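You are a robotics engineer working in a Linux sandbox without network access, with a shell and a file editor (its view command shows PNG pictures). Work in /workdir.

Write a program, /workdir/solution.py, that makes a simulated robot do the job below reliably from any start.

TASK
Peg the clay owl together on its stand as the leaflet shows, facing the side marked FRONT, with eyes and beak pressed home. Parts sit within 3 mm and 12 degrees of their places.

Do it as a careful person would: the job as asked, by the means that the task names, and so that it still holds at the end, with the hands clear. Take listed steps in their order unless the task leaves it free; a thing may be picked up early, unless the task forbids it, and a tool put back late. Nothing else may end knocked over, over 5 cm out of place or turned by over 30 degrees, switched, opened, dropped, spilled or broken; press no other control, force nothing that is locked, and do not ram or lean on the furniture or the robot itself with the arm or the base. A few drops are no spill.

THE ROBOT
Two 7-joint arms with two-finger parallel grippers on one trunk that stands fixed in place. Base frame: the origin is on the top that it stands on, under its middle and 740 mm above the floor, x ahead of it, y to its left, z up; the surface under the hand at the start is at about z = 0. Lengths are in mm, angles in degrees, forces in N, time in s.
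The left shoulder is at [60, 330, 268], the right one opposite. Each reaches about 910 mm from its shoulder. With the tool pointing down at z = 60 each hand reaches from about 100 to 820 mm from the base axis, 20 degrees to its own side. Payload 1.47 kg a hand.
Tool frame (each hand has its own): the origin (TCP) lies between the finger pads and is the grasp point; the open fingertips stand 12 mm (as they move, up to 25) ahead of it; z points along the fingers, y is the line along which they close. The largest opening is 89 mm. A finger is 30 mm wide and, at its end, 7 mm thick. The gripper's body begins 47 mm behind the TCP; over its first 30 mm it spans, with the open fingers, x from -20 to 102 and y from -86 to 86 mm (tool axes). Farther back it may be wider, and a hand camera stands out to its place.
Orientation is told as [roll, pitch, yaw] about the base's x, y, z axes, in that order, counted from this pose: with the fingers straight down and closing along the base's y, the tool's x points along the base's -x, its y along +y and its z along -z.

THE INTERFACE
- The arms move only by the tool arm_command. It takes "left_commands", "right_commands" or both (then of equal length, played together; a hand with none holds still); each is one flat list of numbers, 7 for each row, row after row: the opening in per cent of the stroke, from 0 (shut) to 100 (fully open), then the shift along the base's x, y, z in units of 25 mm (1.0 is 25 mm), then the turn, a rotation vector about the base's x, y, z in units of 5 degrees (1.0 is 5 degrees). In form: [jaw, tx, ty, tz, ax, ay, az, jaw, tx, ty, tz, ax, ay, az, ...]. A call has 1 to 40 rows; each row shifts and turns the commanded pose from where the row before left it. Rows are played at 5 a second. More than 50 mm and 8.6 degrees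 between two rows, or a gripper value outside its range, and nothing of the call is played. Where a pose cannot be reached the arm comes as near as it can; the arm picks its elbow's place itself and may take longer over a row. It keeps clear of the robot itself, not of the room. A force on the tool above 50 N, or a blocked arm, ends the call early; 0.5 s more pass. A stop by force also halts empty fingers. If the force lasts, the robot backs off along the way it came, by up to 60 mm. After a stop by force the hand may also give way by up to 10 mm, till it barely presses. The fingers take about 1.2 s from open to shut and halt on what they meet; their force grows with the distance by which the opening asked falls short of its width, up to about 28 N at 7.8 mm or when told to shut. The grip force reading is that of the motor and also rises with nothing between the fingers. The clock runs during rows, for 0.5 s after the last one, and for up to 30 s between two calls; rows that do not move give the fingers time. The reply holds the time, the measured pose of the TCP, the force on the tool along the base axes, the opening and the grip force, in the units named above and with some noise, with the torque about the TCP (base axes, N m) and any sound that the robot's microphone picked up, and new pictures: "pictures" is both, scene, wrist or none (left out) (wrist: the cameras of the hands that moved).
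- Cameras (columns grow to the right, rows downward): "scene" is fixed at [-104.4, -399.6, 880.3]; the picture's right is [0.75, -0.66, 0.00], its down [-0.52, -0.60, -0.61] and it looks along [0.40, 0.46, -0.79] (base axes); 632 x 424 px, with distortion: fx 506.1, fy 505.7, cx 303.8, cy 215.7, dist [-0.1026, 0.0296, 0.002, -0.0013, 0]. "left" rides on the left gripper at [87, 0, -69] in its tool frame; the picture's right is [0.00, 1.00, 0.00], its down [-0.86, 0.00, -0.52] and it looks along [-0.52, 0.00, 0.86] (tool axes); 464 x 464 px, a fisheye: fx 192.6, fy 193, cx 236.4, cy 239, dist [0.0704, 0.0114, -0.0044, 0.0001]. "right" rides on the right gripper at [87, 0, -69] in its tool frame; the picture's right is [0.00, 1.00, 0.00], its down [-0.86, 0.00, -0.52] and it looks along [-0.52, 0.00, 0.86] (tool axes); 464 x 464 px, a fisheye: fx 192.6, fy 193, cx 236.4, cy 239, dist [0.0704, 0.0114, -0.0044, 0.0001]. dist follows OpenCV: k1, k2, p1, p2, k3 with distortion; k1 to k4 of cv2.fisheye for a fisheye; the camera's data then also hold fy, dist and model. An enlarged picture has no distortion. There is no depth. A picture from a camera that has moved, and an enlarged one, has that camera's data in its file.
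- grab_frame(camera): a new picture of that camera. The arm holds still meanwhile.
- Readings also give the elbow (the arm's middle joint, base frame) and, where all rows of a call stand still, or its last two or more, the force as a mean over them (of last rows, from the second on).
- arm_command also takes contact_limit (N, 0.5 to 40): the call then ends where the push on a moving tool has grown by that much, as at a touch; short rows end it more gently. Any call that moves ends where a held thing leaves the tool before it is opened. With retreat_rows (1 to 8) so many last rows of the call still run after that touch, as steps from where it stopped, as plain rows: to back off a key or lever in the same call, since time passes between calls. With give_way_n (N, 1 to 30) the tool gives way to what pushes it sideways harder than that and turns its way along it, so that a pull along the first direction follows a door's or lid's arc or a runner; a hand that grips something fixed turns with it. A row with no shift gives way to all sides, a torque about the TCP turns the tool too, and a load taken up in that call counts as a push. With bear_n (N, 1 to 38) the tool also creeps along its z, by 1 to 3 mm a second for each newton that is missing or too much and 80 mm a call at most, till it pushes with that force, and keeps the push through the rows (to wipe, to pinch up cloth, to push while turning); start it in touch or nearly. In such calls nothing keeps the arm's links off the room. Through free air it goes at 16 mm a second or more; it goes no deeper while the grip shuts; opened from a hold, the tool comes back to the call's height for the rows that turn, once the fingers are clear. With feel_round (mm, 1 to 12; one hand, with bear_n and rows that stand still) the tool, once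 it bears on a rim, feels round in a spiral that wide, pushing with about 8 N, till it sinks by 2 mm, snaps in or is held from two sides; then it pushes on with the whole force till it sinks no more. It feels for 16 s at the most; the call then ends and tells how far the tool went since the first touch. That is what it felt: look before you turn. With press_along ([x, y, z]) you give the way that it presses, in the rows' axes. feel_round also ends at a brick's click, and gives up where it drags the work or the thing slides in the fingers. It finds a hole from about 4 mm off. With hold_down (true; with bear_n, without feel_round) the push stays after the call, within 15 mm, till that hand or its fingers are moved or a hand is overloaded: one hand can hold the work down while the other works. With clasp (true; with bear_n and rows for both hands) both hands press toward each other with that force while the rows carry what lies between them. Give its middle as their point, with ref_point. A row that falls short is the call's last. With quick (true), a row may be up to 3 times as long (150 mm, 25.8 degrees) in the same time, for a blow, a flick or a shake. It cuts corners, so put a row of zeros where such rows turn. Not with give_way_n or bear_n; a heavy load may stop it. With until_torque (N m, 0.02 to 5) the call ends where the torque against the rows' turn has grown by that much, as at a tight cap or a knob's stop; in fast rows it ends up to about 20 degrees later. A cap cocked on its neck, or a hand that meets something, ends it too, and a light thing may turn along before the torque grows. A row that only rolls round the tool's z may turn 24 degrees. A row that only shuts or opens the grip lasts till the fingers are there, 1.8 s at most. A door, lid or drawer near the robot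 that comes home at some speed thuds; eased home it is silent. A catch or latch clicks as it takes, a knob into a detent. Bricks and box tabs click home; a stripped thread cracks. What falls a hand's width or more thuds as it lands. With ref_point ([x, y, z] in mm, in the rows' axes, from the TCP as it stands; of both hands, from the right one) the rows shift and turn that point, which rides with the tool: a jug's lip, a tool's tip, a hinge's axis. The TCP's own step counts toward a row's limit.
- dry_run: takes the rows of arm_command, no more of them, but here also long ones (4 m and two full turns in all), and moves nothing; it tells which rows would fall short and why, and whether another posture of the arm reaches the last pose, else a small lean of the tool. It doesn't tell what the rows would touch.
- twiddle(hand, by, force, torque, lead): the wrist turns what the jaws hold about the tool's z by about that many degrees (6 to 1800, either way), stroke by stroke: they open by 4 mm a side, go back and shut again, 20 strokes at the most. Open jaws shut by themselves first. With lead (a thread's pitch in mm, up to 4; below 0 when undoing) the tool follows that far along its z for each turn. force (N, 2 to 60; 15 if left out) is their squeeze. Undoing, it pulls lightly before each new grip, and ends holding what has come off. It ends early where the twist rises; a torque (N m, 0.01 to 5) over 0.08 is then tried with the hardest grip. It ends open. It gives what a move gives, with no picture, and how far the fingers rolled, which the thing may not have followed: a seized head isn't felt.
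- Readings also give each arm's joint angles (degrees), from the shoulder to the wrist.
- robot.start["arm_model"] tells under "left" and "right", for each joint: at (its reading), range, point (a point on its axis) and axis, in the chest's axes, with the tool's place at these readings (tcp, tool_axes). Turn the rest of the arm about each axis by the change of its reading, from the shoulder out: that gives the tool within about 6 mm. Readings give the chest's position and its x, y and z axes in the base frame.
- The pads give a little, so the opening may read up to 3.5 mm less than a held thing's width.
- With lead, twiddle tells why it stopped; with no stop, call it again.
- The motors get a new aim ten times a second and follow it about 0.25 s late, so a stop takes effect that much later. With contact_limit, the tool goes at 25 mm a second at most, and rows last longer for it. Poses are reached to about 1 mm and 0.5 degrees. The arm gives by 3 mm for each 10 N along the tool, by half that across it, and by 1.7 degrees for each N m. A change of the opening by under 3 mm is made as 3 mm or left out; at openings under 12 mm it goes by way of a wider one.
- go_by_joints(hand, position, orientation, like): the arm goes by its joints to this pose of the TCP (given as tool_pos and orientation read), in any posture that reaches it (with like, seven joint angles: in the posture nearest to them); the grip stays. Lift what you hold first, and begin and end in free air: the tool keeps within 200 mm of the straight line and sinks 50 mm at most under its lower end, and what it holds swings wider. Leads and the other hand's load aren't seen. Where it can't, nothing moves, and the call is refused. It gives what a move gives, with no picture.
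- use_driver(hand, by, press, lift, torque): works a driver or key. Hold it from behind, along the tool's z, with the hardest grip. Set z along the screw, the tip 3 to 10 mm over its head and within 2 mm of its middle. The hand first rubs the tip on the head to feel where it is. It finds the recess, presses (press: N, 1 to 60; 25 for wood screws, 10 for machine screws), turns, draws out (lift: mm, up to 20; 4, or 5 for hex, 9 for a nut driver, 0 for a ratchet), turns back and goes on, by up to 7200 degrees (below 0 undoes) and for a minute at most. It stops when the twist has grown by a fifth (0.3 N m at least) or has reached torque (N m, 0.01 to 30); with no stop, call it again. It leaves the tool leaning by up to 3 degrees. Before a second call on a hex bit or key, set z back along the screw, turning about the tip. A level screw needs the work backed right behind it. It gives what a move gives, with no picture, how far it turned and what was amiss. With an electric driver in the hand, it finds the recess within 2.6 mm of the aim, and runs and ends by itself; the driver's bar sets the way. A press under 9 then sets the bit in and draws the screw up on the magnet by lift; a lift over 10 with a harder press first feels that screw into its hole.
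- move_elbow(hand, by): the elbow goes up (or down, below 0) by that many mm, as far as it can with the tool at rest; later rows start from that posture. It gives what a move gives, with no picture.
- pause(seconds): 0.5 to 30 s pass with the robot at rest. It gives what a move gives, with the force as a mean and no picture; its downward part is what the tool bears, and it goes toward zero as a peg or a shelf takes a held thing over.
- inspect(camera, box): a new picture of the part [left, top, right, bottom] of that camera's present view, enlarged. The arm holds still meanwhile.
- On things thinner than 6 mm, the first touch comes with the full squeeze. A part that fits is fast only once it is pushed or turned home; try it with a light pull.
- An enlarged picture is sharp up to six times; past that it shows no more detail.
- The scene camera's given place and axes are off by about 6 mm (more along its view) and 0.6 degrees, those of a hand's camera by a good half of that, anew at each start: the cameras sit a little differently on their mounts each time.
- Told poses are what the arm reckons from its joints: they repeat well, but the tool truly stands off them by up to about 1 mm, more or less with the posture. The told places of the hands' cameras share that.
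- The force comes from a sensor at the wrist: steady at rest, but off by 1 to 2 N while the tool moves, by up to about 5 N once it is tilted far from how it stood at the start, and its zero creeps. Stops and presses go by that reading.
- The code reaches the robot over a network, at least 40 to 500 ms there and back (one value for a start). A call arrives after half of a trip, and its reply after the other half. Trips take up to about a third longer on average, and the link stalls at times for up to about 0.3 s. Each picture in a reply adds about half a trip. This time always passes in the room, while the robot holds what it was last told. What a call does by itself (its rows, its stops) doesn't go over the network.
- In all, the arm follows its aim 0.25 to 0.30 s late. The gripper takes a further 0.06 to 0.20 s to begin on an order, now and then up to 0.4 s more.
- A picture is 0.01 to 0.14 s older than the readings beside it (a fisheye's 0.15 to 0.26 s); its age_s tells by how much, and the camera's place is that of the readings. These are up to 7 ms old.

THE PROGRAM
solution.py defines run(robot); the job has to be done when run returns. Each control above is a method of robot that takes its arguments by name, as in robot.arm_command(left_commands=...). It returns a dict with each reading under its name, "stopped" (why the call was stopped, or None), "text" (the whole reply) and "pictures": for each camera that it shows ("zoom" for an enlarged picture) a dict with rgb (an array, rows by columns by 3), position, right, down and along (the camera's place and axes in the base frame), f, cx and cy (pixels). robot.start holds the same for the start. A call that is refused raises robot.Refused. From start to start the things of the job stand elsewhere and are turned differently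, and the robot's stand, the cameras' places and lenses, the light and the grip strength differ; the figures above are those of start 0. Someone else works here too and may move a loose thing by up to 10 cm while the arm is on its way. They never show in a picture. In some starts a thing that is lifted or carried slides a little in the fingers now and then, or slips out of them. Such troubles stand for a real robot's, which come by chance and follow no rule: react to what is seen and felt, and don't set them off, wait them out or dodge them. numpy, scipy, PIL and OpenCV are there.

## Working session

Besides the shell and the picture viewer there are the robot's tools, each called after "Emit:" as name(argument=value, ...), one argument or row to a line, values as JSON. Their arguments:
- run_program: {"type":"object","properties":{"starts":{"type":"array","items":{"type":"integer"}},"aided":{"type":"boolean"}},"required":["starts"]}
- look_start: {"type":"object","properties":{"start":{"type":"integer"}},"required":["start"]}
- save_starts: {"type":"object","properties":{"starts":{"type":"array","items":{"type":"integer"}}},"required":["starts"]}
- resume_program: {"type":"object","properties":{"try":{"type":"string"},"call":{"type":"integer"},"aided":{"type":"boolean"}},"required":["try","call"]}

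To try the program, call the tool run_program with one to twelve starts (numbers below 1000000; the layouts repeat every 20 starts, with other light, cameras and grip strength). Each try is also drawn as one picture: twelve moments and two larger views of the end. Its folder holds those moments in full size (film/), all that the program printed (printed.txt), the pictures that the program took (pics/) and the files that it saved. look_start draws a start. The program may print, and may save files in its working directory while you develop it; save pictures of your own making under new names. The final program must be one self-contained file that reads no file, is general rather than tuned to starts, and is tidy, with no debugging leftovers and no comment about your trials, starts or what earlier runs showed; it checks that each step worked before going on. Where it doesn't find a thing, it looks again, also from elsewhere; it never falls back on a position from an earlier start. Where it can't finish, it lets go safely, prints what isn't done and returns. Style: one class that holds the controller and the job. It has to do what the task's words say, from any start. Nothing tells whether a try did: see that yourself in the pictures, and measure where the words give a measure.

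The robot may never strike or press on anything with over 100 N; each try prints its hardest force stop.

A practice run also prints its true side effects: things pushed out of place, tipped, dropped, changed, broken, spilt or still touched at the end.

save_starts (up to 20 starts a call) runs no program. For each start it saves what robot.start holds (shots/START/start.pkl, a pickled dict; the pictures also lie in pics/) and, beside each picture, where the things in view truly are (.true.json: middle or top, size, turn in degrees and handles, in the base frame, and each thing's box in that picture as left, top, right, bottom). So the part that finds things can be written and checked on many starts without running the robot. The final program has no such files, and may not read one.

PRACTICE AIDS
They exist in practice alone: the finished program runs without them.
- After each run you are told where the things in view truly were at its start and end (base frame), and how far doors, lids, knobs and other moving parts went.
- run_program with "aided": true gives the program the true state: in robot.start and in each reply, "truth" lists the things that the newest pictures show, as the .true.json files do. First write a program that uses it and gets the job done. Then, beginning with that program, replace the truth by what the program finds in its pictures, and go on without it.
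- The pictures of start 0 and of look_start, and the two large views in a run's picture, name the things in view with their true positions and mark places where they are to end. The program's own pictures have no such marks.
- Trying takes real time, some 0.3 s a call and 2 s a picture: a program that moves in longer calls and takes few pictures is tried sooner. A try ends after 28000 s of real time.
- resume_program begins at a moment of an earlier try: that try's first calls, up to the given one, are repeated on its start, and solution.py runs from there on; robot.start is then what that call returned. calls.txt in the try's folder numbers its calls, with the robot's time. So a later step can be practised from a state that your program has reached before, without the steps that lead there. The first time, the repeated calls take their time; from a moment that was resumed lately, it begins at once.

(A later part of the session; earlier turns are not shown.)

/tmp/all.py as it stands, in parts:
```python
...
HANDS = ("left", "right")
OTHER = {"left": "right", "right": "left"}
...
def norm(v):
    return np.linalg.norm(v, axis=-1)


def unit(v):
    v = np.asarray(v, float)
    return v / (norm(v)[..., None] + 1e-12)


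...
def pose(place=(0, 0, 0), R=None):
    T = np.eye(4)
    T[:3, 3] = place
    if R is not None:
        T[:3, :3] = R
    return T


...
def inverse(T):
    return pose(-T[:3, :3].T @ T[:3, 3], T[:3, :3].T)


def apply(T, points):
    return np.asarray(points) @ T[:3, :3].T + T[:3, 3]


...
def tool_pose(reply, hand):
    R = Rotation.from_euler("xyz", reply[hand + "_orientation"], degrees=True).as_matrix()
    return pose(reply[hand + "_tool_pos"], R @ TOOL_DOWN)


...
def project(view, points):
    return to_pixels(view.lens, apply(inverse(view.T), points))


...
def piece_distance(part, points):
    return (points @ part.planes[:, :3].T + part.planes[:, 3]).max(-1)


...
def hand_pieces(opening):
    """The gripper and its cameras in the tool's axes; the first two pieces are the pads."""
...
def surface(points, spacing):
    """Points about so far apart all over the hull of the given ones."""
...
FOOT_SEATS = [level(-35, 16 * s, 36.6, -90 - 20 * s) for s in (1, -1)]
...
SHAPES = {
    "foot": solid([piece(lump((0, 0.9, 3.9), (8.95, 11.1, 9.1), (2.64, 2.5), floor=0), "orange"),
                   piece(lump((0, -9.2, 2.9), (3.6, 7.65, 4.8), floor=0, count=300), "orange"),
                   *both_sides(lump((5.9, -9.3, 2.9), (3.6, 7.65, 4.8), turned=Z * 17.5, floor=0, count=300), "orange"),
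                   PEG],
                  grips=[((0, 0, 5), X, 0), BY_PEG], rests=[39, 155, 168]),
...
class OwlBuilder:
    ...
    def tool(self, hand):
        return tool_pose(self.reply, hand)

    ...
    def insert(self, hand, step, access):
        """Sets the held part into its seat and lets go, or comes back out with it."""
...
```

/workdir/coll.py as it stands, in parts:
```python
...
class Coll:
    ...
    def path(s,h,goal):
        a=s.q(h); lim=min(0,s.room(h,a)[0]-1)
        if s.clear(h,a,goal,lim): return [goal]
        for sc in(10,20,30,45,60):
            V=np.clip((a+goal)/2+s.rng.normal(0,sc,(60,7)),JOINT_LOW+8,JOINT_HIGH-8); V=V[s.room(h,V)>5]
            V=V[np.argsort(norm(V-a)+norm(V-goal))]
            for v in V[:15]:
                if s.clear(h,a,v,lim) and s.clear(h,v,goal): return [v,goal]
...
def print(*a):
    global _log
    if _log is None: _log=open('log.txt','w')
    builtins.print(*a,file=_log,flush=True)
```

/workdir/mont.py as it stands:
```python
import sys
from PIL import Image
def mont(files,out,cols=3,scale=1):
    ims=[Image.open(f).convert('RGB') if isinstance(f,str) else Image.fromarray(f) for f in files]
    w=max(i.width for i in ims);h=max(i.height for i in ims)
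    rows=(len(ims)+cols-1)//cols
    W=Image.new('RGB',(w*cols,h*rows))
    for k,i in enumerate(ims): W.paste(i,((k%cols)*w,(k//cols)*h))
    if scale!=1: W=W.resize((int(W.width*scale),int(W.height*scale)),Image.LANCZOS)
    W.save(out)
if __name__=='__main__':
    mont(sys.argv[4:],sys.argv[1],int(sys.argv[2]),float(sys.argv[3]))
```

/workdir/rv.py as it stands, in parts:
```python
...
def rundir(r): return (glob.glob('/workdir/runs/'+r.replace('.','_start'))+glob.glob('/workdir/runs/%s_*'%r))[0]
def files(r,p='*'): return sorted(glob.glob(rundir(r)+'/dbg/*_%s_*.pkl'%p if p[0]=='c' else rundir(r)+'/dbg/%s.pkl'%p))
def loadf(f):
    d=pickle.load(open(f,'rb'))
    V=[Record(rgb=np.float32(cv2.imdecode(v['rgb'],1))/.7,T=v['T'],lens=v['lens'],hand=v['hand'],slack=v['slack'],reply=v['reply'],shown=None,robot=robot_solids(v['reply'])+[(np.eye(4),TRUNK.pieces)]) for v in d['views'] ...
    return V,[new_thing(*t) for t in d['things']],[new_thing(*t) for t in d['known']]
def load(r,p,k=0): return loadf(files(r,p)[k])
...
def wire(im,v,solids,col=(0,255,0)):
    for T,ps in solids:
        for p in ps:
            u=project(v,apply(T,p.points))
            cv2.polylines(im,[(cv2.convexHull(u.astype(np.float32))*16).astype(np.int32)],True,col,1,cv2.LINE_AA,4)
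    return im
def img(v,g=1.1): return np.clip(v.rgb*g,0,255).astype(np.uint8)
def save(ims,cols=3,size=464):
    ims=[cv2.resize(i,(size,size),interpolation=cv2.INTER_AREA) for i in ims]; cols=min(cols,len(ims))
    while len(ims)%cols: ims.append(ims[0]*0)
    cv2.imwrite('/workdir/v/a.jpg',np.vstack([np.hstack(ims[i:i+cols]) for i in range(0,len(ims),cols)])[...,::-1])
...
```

View /workdir/v/a.jpg

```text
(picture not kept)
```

```bash
cd /workdir && grep -n "def hand_pieces" -A42 src/c_solids.py; grep -n "def hand_points" -A22 src/g_grasps.py; python3 - <<'E'
import pickle,cv2,sys
sys.path.insert(0,'.')
from rv import *
views,things,known=load('016.2','c155')
print(len(views), views[1].rgb.shape)
cv2.imwrite('v/a.jpg', cv2.resize(views[1].rgb[:,:,::-1],None,fx=2,fy=2,interpolation=cv2.INTER_CUBIC))
E
```

```text
81:def hand_pieces(opening):
82-    """The gripper and its cameras in the tool's axes; the first two pieces are the pads."""
83-    y, z = knuckle(opening)
84-    swing = pose((0, 35, -90.8), turn(X * (40.15 - np.degrees(np.arctan2(y - 35, z + 90.8)))))
85-
86-    def slab(width, outline):
87-        return np.array([[x, *p] for x in (-width / 2, width / 2) for p in outline], float)
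88-
89-    pad = np.array([[s * x, b, c] for s in (-1, 1) for b in (-26, -19) for x, c in ((15.2, 22), (15.2, 58.5), (13, 60.8))])
90-    finger = [pad + (0, y, z),
91-              slab(15, [(-20, 22), (-14, 22), (-20, 53), (-14, 53)]) + (0, y, z),
92-              slab(19, [(-21, 22), (-13, 22), (6, 2), (3, -6), (-5, -4), (-21, 12)]) + (0, y, z),
93-              slab(29, [(14, -77), (26, -80), (y - 22, z + 19), (y - 8, z + 13), (y - 13, z + 23)]),
94-              apply(swing, slab(13, [(0, 0), (10, -8), (52, 14), (51, 24), (40, 47), (30, 44)]))]
95-    body = np.r_[ring(40, -150, 12), stack(oblong, (62, 50, -105), (44, 96, -105), (42, 102, -60), (32, 90, -47.5))]
96-    lens = pose((87, 0, -69), turn(Y * -31))
97-    strut = slab(13, [(28, -122), (28, -107), (85, -73), (85, -88)])[:, [1, 0, 2]]
98-    return ([piece(p * [1, side, 1], "black") for p in finger for side in (1, -1)]
99-            + [piece(body, "white"), piece(corners((-55, -16, -116), (-29, 16, -79)), "black"),
100-               piece(apply(lens, corners((-13, -13, -25), (13, 13, 2))), "camera"), piece(strut, "camera")])
101-
102-
103-def robot_solids(reply, hands=HANDS):
104-    """Arms and hands as they stand, to tell what they hide."""
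105-    out = []
106-    for hand in hands:
107-        centres, _, _ = arm_balls(hand, reply[hand + "_joint angles"], np.zeros((0, 4)))
108-        out += [(pose(centre), ARM_PIECE) for centre in centres[0]]
109-        out.append((tool_pose(reply, hand), hand_pieces(round(reply[hand + "_width"]))))
110-    return out
111-
112-
113-def surface(points, spacing):
114-    """Points about so far apart all over the hull of the given ones."""
115-    out = [points]
116-    for a, b, c in points[ConvexHull(points).simplices]:
117-        n = int(max(norm(b - a), norm(c - a)) / spacing) + 1
118-        if n > 1:
119-            i, j = np.triu_indices(n + 1)
120-            out.append(a + np.outer(i / n, b - a) + np.outer(1 - j / n, c - a))
121-    out = np.concatenate(out)
122-    return out[np.unique((out / spacing).round(), axis=0, return_index=True)[1]]
123-
22:def hand_points(shut, opened, fine):
23-    """Points on the hand as it opens from one width to another, each with the room that it is to keep."""
24-    out = []
25-    for i, part in enumerate(hand_pieces(shut)[:2] + hand_pieces(opened)):
26-        points = surface(part.points, 2.5 if i < 4 else 6.0) if fine else part.points
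27-        out.append(np.c_[points, 4 * ramp(points[:, 2], 5, -40)])
28-    return np.concatenate(out)
29-
30-
31-def gaps(points, poses, solids):
32-    """For each of some poses, the least room that points keep from the table and the solids, up to 4 mm."""
33-    poses = np.reshape(poses, (-1, 4, 4))
34-    world = points[:, :3] @ poses[:, :3, :3].transpose(0, 2, 1) + poses[:, None, :3, 3]
35-    gap, alive = np.minimum((world[..., 2] - points[:, 3]).min(1), 4), np.zeros(2 * len(poses))
36-    for T, part in ((T, part) for T, pieces in solids for part in pieces):
37-        if (gap > -0.7).sum() < 0.7 * len(alive):
38-            alive = np.flatnonzero(gap > -0.7)
39-            if not len(alive):
40-                break
41-            cloud = np.ascontiguousarray(world[alive].reshape(-1, 3).T)
42-            low, high = cloud.min(1), cloud.max(1)
43-        centre, half = apply(T, part.middle), np.abs(T[:3, :3]) @ part.half + 8
44-        if (centre + half > low).all() and (centre - half < high).all():
3 (464, 464, 3)[ WARN:0@1.169] global loadsave.cpp:1063 imwrite_ Unsupported depth image for selected encoder is fallbacked to CV_8U.
```

View /workdir/v/a.jpg

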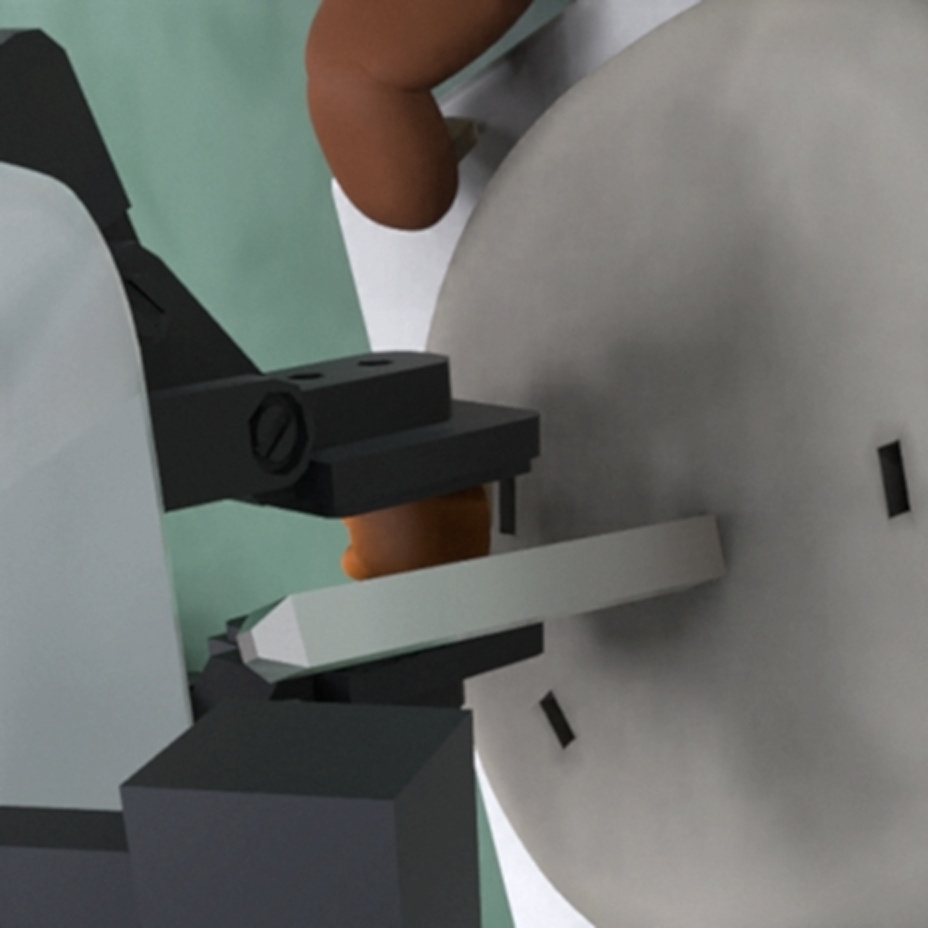

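```bash
cd /workdir && sed -n 240,262p runs/016_start3/calls.txt | cut -c1-260; sed -n 70,130p runs/016_start3/log.txt | tr -s ' ' | grep -v "changed by as" | cut -c1-220; cat rv.py
```

```text
240 550.8 s arm_command
241 552.2 s arm_command
242 554.0 s arm_command
243 554.2 s inspect
244 555.2 s arm_command
245 556.1 s arm_command
246 557.9 s arm_command
247 558.6 s inspect
248 560.8 s arm_command
249 562.5 s arm_command
250 564.4 s arm_command
251 564.6 s inspect
252 566.4 s arm_command
253 568.2 s arm_command
254 569.9 s arm_command
255 570.1 s inspect
256 571.2 s arm_command
257 572.5 s arm_command
258 573.9 s arm_command
259 574.1 s inspect
260 576.2 s arm_command
261 578.0 s arm_command
262 579.7 s arm_command
 410 c196 spots [(array([ 329., -267., 10.]), 'grey', 307, 1), (array([ 305., -324., 10.]), 'grey', 372, 1), (array([ 477., -423., 10.]), 'orange', 138, 1), (array([ 242., -251., 10.]), 'grey', 235, 1), (array([ 325., -2
 416 c200 examine [ 477.46 -422.91 10. ] orange 138 2 ('foot', 0.97, array([ 479.01, -419.46, 7.08]), 39, -1.5)
 418 c200 PLAN foot right direct 14.0 [ 479.01 -419.46 8.24] tilts [29.0, 10.0] origin [ 5.87 -0. 26.92] 20
 425 c206 refit foot 1 [(0.97, 125)] [ 0.1 -0.92 0.85] 0.44528248376213975
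 426 c207 down [0.17 0.01 0.45] [0.8, -0.4, -0.3]
 427 c208 width 18.0 [0.8, -0.5, 0.1] 27.7
 430 c211 refit foot 1 [(0.99, 104)] [ 0.62 -0.07 0.28] 1.0175136363074417
 431 c211 deliver right (4.0, array([-0.18, -0.04, -0.98])) None
 446 c216 no route left 224 6
 458 c220 refit foot 2 [(0.93, 91), (0.88, 219)] [-0.06 -1.78 -1.69] 1.0439292476925122
 458 c220 off [-1.42 -1.07 3.52] 1.1548333149813679 gap -0.2
 463 c222 no route left 200 6
 466 c222 no route left 213 214
 471 c223 refit foot 2 [(0.98, 97), (0.87, 216)] [ 0.1 0.04 -0.04] 0.24970310209497062
 471 c223 off [-0.33 -0.11 -0.36] 0.45695360672838087 gap -0.2
 473 c225 push 5 [-0.17 0.21 13.86] [ 0.5 -0.5 -0.1] 17.5
 475 c226 lean [ 7.79 -10.61 17.06]
 478 c229 push 5 [ 0.95 -0.51 13.25] [-1.9 -0.9 -0.3] 17.5
 480 c230 lean [2.09 1.37 0.4 ]
 483 c233 push 5 [ 1.48 1.14 13.85] [-3.2 -6.3 12.5] 17.5
 484 c234 lean [ 1.72 -3.18 1.49]
 488 c237 push 5 [ 1.82 -1.09 13.65] [ 0.3 -0.2 -0.3] 17.5
 489 c238 lean [ 2.22 -0.91 0.29]
 493 c241 push 5 [ 2.57 -0.14 13.75] [ 0.1 -0.6 -0.1] 17.5
 494 c242 lean [-3.46 -1.62 0.9 ]
 496 c244 STOP stopped in row 1 (right hand): the force on the tool passed its limit at 56 N (the reading
 497 c245 push 5 [ 1.84 -0.41 13.04] [ 0.6 -0.7 -0.2] 17.5
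 498 c246 lean [ 3.17 -2.11 0.29]
 503 c249 push 5 [ 1.11 -0.94 10.63] [ 0.4 -0.4 -0.1] 17.5
 504 c250 STOP stopped in row 5 (right hand): the force on the tool passed its limit at 58 N (the reading
 504 c250 lean [ 2.8 -6.13 8.68]
 508 c253 push 5 [ 0.9 -0.88 9.63] [ 0.5 -0.3 2.4] 17.5
 509 c254 lean [ 0.81 -1.57 -2. ]
 511 c256 STOP stopped in row 1 (right hand): the force on the tool passed its limit at 50 N (the reading
 512 c257 push 5 [ 0.82 -1.1 8.93] [ 0.1 -0.7 0.2] 16.3
 513 c258 STOP stopped in row 4 (right hand): the force on the tool passed its limit at 50 N (the reading
 513 c258 lean [-0.09 0.03 0.5 ]
 516 c261 push 5 [ 2.27 -1.83 8.32] [ 0.1 -1.2 3.4] 0.0
 517 c262 lean [ 0.63 -1.51 2.6 ]
 520 c265 push 5 [ 2.5 -1.48 8.22] [ 0.5 -0.4 0.2] 0.0
 522 c266 lean [-0.12 -1.24 5.1 ]
 525 c269 push 5 [ 2.73 -3.54 8.62] [ 0.4 -0.3 -0.2] 0.0
 526 c270 lean [ 0.89 -1.39 5.8 ]
 530 c275 LOST foot 0.0
 530 c275 forget foot
 542 c283 spots [(array([278., -53., 10.]), 'orange', 504, 1), (array([ 334., -265., 20.]), 'grey', 328, 2), (array([ 307., -320., 19.]), 'grey', 442, 2), (array([266., 3., 10.]), 'orange', 504, 1), (array([ 250., -250.,
 559 c295 examine [265.78 2.74 10. ] orange 504 3 ('foot', 0.95, array([272.17, -16.83, 36.25]), 0, 23.7)
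 559 c295 ==== STEP 2 tail clock 635.3
 560 c295 PLAN tail right pass 12.0 [ 325.51 -408.99 6.11] tilts [3.0, 90.0] origin [17.2 0. 20.77] 8
"load saved views of a run: views,things,known = load('014.3','c183')"
from sim import *
def rundir(r): return (glob.glob('/workdir/runs/'+r.replace('.','_start'))+glob.glob('/workdir/runs/%s_*'%r))[0]
def files(r,p='*'): return sorted(glob.glob(rundir(r)+'/dbg/*_%s_*.pkl'%p if p[0]=='c' else rundir(r)+'/dbg/%s.pkl'%p))
def loadf(f):
    d=pickle.load(open(f,'rb'))
    V=[Record(rgb=np.float32(cv2.imdecode(v['rgb'],1))/.7,T=v['T'],lens=v['lens'],hand=v['hand'],slack=v['slack'],reply=v['reply'],shown=None,robot=robot_solids(v['reply'])+[(np.eye(4),TRUNK.pieces)]) for v in d['views']]
    return V,[new_thing(*t) for t in d['things']],[new_thing(*t) for t in d['known']]
def load(r,p,k=0): return loadf(files(r,p)[k])
def state(r,k='_end'):
    st=pickle.load(open(rundir(r)+'/state%s.pkl'%k,'rb')); n=int(rundir(r).split('start')[-1])%20
    b=OwlBuilder(Fake(n))
    for k,v in st.items(): setattr(b,k,v)
    b.robot.r=dict(st['reply'],stopped=None); b.things=[]
    for kind,T,step,ag in st['things']:
        t=new_thing(kind,T); t.step=None if step is None else STEPS[step]; t.agreement=ag; t.snapped=True; b.things.append(t)
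    b.map_obstacles()
    return b
def wire(im,v,solids,col=(0,255,0)):
    for T,ps in solids:
        for p in ps:
            u=project(v,apply(T,p.points))
            cv2.polylines(im,[(cv2.convexHull(u.astype(np.float32))*16).astype(np.int32)],True,col,1,cv2.LINE_AA,4)
    return im
def img(v,g=1.1): return np.clip(v.rgb*g,0,255).astype(np.uint8)
def save(ims,cols=3,size=464):
    ims=[cv2.resize(i,(size,size),interpolation=cv2.INTER_AREA) for i in ims]; cols=min(cols,len(ims))
    while len(ims)%cols: ims.append(ims[0]*0)
    cv2.imwrite('/workdir/v/a.jpg',np.vstack([np.hstack(ims[i:i+cols]) for i in range(0,len(ims),cols)])[...,::-1])
def holding(r,k,c,hand):
    "builder as it was after the in-hand refit at call c"
    b=state(r,k); V,T,K=load(r,c); b.reply=V[-1].reply; b.robot.r=dict(b.reply,stopped=None)
    t=[x for x in b.things if x.kind==T[0].kind and x.step is None]
    t=max(t,key=lambda x:min(norm(x.T[:3,3]-y.T[:3,3]) for y in K)); t.T=T[0].T; t.grip=inverse(b.tool(hand))@t.T; b.held[hand]=t; b.jaws[hand]=0; b.map_obstacles()
    return b,t
```

```bash
cd /workdir && cat > t30.py <<'E'
from rv import *
import re
np.set_printoptions(precision=1,suppress=True)
for s in (0,2,3,4,10,11):
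    r='016.%d'%s
    L=open(rundir(r)+'/log.txt').read().split('\n')
    last=None
    for i,l in enumerate(L):
        if 'STEP 2' in l: break
        m=re.match(r'\s*\d+ (c\d+)\s+push (\d+) \[(.*?)\]',l)
        if m and last:
            off=np.array(m.group(3).split(),float)
            V,T,K=load(r,last); hand=V[-1].hand; tool=tool_pose(V[-1].reply,hand); grip=inverse(tool)@T[0].T
            seat=min((T[1].T@S for S in FOOT_SEATS),key=lambda S:norm(S[:3,3]-T[0].T[:3,3]))
            toolc=seat@pose(off)@inverse(grip)
            tip=apply(inverse(toolc),apply(T[1].T,121.2*Z)); ax=inverse(toolc)[:3,:3]@Z
            # distance post -> each hand piece
            post=apply(inverse(toolc)@T[1].T,surface(SHAPES['stand'].pieces[1].points,1.0))
            d=[round(float(piece_distance(p,post).min()),1) for p in hand_pieces(18)]
            print(r,last,hand,'stop at',off[2],'tip in tool',tip,'axis',(ax*100).round(),'finger %.1f body %.1f lens %.1f strut %.1f'%(min(d[:10]),d[10],d[12],d[13]), re.sub(' +',' ',L[i+1])[9:50])
            last=None
        m=re.match(r'\s*\d+ (c\d+)\s+off',l)
        if m: last=m.group(1)
E
python3 t30.py
```

```text
016.0 c136 left stop at 6.2 tip in tool [ 33.2   3.7 -53.8] axis [  -0.    1. -100.] finger 12.8 body 10.7 lens 37.8 strut 42.1  lean [ 0.01 -0.32 0.4 ]
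016.0 c209 right stop at 1.51 tip in tool [-27.9   8.  -61.7] axis [ 20.   6. -98.] finger 9.2 body 4.1 lens 73.0 strut 66.8  refit foot 2 [(0.98, 161), (0.95, 110)] 
016.2 c155 left stop at 9.31 tip in tool [ 32.3  -2.  -50.3] axis [   3.   -6. -100.] finger 9.8 body 11.0 lens 41.2 strut 45.5  lean [ 0.45 -3.87 5.2 ]
016.2 c249 left stop at 11.55 tip in tool [ 31.9   0.7 -52.4] axis [-16.   5. -99.] finger 13.2 body 11.2 lens 39.4 strut 43.7  lean [-1.02 -0.48 1.9 ]
016.2 c361 right stop at 13.26 tip in tool [ 31.3  -2.1 -50.9] axis [-18.   1. -98.] finger 13.1 body 11.2 lens 40.9 strut 45.2  lean [ 0.78 -0.49 1.6 ]
016.3 c129 left stop at 2.96 tip in tool [ 32.7   4.9 -56.7] axis [   1.    2. -100.] finger 11.7 body 9.1 lens 35.5 strut 39.8  refit foot 2 [(0.95, 154), (0.86, 178)] 
016.3 c223 right stop at 13.86 tip in tool [ 29.   -3.7 -47.1] axis [-18.  -1. -98.] finger 10.8 body 10.5 lens 45.4 strut 49.7  lean [ 7.79 -10.61 17.06]
016.4 c155 left stop at 9.1 tip in tool [ 32.4   0.6 -50.8] axis [  -1.   -2. -100.] finger 12.2 body 11.1 lens 40.7 strut 45.0  lean [0.53 0.3 0.1 ]
016.4 c250 right stop at 10.13 tip in tool [ 38.3   3.  -50. ] axis [  -1.   -1. -100.] finger 18.1 body 16.8 lens 38.4 strut 42.7  lean [-0.06 -0.13 -0.3 ]
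016.4 c335 left stop at 3.53 tip in tool [ 42.5  -1.5 -48. ] axis [ 17.   1. -98.] finger 9.2 body 20.4 lens 38.2 strut 42.5  refit foot 2 [(0.99, 137), (0.71, 169)] 
016.10 c145 right stop at 1.59 tip in tool [ 45.    5.2 -54.7] axis [   9.    3. -100.] finger 17.0 body 20.7 lens 31.1 strut 35.4  refit foot 2 [(1.0, 127), (0.86, 127)] [
016.10 c215 left stop at 11.65 tip in tool [ 29.7  -0.9 -47.6] axis [  -0.    4. -100.] finger 9.5 body 9.8 lens 44.9 strut 49.2  lean [-1.56 -0.51 4.4 ]
016.10 c324 right stop at 9.69 tip in tool [ 41.   -3.5 -41.1] axis [ 18.  -1. -98.] finger 8.7 body 21.5 lens 45.0 strut 49.4  lean [-0.19 0.07 0.3 ]
016.11 c129 right stop at 0.33 tip in tool [-33.6  -2.7 -58.8] axis [  -1.    0. -100.] finger 12.7 body 9.2 lens 75.5 strut 72.0  refit foot 2 [(0.97, 157), (0.88, 201)] 
016.11 c195 right stop at 14.52 tip in tool [ 30.5  -2.4 -49.7] axis [-19.   2. -98.] finger 12.3 body 11.0 lens 42.4 strut 46.7  lean [ 1.26 -1.52 4.5 ]
016.11 c357 right stop at 10.15 tip in tool [ 29.8  -2.6 -47.8] axis [  -0.    1. -100.] finger 9.6 body 9.8 lens 44.7 strut 49.0  lean [ 1.51 -2.57 4.3 ]
```

```bash
cd /workdir && cat > t31.py <<'E'
from rv import *
ims=[]
V,T,K=load('016.2','c155'); v=V[1]
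ims.append(wire(img(v),v,[(tool_pose(v.reply,'left'),hand_pieces(round(v.reply['left_width']))[10:])]))
import glob
# side views of a hand from earlier data
n=0
for s in (0,2,3,4,10,11):
    for f in files('016.%d'%s):
        try: d=pickle.load(open(f,'rb'))
        except: continue
        for k,w in enumerate(d['views']):
            if w['hand'] not in HANDS: continue
            o=OTHER[w['hand']]; tool=tool_pose(w['reply'],o)
            vv=Record(T=w['T'],lens=w['lens'])
            p=apply(tool,np.array([[25,0,-55.]]))
            d0=unit(p[0]-w['T'][:3,3])@tool[:3,:3]
            if apply(inverse(w['T']),p)[0,2]<30: continue
            u=project(vv,p)[0]
            if abs(d0[1])>0.9 and 40<u.min() and u.max()<424 and len(ims)<6 and norm(p[0]-w['T'][:3,3])<300:
                v=loadf(f)[0][k]; print(f,k,d0)
                ims.append(wire(img(v),v,[(tool,hand_pieces(round(v.reply[o+'_width']))[10:])]))
save(ims,3,520)
E
python3 t31.py
```

```text
(no output)
```

View /workdir/v/a.jpg

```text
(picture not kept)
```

```bash
cd /workdir && ls runs/005_start1/*.pkl | head -40; ls runs/00[6-9]_start1/*.pkl 2>/dev/null | head; sed -n 1,30p off.py
```

```text
runs/005_start1/body_000_55.pkl
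runs/005_start1/body_045_25.pkl
runs/005_start1/body_090_14.pkl
runs/005_start1/body_090_50.pkl
runs/005_start1/body_135_25.pkl
runs/005_start1/body_180_14.pkl
runs/005_start1/body_180_55.pkl
runs/005_start1/body_180_88.pkl
runs/005_start1/body_225_25.pkl
runs/005_start1/body_270_14.pkl
runs/005_start1/body_270_50.pkl
runs/005_start1/body_315_25.pkl
runs/005_start1/eye_045_14.pkl
runs/005_start1/eye_090_14.pkl
runs/005_start1/eye_090_50.pkl
runs/005_start1/eye_135_25.pkl
runs/005_start1/eye_180_14.pkl
runs/005_start1/eye_180_88.pkl
runs/005_start1/grip_-45_60_a.pkl
runs/005_start1/grip_-45_60_b.pkl
runs/005_start1/grip_-90_0_a.pkl
runs/005_start1/grip_-90_0_b.pkl
runs/005_start1/grip_0_100_a.pkl
runs/005_start1/grip_0_100_b.pkl
runs/005_start1/grip_0_25_a.pkl
runs/005_start1/grip_0_25_b.pkl
runs/005_start1/grip_45_25_a.pkl
runs/005_start1/grip_45_25_b.pkl
runs/005_start1/grip_90_100_a.pkl
runs/005_start1/grip_90_100_b.pkl
runs/005_start1/grip_90_25_a.pkl
runs/005_start1/grip_90_25_b.pkl
runs/005_start1/head_000_60.pkl
runs/005_start1/head_090_14.pkl
runs/005_start1/head_090_50.pkl
runs/005_start1/head_180_55.pkl
runs/005_start1/head_180_88.pkl
runs/005_start1/head_225_25.pkl
runs/005_start1/head_270_50.pkl
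runs/005_start1/low_000_60.pkl
runs/006_start1/go.pkl
runs/006_start1/state0.pkl
runs/006_start1/state1.pkl
runs/006_start1/state2.pkl
runs/006_start1/state_end.pkl
runs/008_start1/exp.pkl
runs/009_start1/exp.pkl
"offline helpers"
import glob,pickle,time,sys
for f in sorted(glob.glob('/workdir/src/[a-g]_*.py')): exec(compile(open(f).read(),f,'exec'))
from mont import mont
np.set_printoptions(precision=2,suppress=True,linewidth=200)
from PIL import Image
import os
_g={}
def gains(run,h):
    if (run,h) not in _g:
        im=cv2.blur(np.array(Image.open(f'{run}/pics/000_{h}.png').convert('RGB')).astype(np.float32),(5,5))
        r,b,l=tints(im); m=(r<-.12)&(b<-.05)&(l>50)
        _g[run,h]=np.exp([TABLE_TINT[0]-np.median(r[m]),0,TABLE_TINT[1]-np.median(b[m])])*110/np.median(l[m])
    return _g[run,h]
def load(pat):
    out=[]
    for f in sorted(glob.glob(pat+'.pkl')):
        z=pickle.load(open(f,'rb')); run=os.path.dirname(f); r=z['reply']
        out.append(Record(rgb=(z['rgb']*gains(run,z['hand'])).astype(np.float32),T=camera_pose(z),told=camera_pose(z),lens=lens_of(z),hand=z['hand'],name=f,run=run,reply=r,
            hands=[(tool_pose(r,h),hand_pieces(round(r[h+'_width']))) for h in HANDS]))
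        v=out[-1]; v.robot=robot_solids(r); v.slack=(.4,.04); v.shown=None
        if v.hand!='scene': v.told=pose((tool_pose(r,v.hand)@[86.7,0,-69.2,1])[:3],v.told[:3,:3]); v.T=v.told@MOUNTS.get((run,v.hand),np.eye(4))
    return out
MOUNTS=pickle.load(open('mounts.pkl','rb')) if os.path.exists('mounts.pkl') else {}
def draw(view,items,scale=1,solids=None):
    im=cv2.resize(np.clip(view.rgb*1.2,0,255).astype(np.uint8),None,fx=scale,fy=scale)
    for sh,T in items:
        P,N,C=outline(sh,T,view,view.robot if solids is None else solids)
        for u,c in zip(project(view,apply(T,P[:,:3])),C):
            cv2.circle(im,tuple(np.round((u+.5)*scale-.5).astype(int)),1,(255,0,0) if c=='dark' else (0,255,255),-1)
```

```bash
cd /workdir && cat > t32.py <<'E'
from off import *
ims=[]
for n in ('grip_90_25_a','grip_90_25_b','grip_-90_0_a','grip_-90_0_b','grip_0_25_a','grip_45_25_a'):
    v=load('runs/005_start1/'+n)[0]
    im=np.clip(v.rgb*1.2,0,255).astype(np.uint8)
    T,ps=v.hands[1 if v.hand=='left' else 0]
    for p in ps[10:]:
        u=project(v,apply(T,p.points))
        cv2.polylines(im,[(cv2.convexHull(u.astype(np.float32))*16).astype(np.int32)],True,(255,0,0),1,cv2.LINE_AA,4)
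    ims.append(im)
cv2.imwrite('v/a.jpg',np.vstack([np.hstack(ims[:3]),np.hstack(ims[3:])])[...,::-1])
E
python3 t32.py
```

```text
(no output)
```

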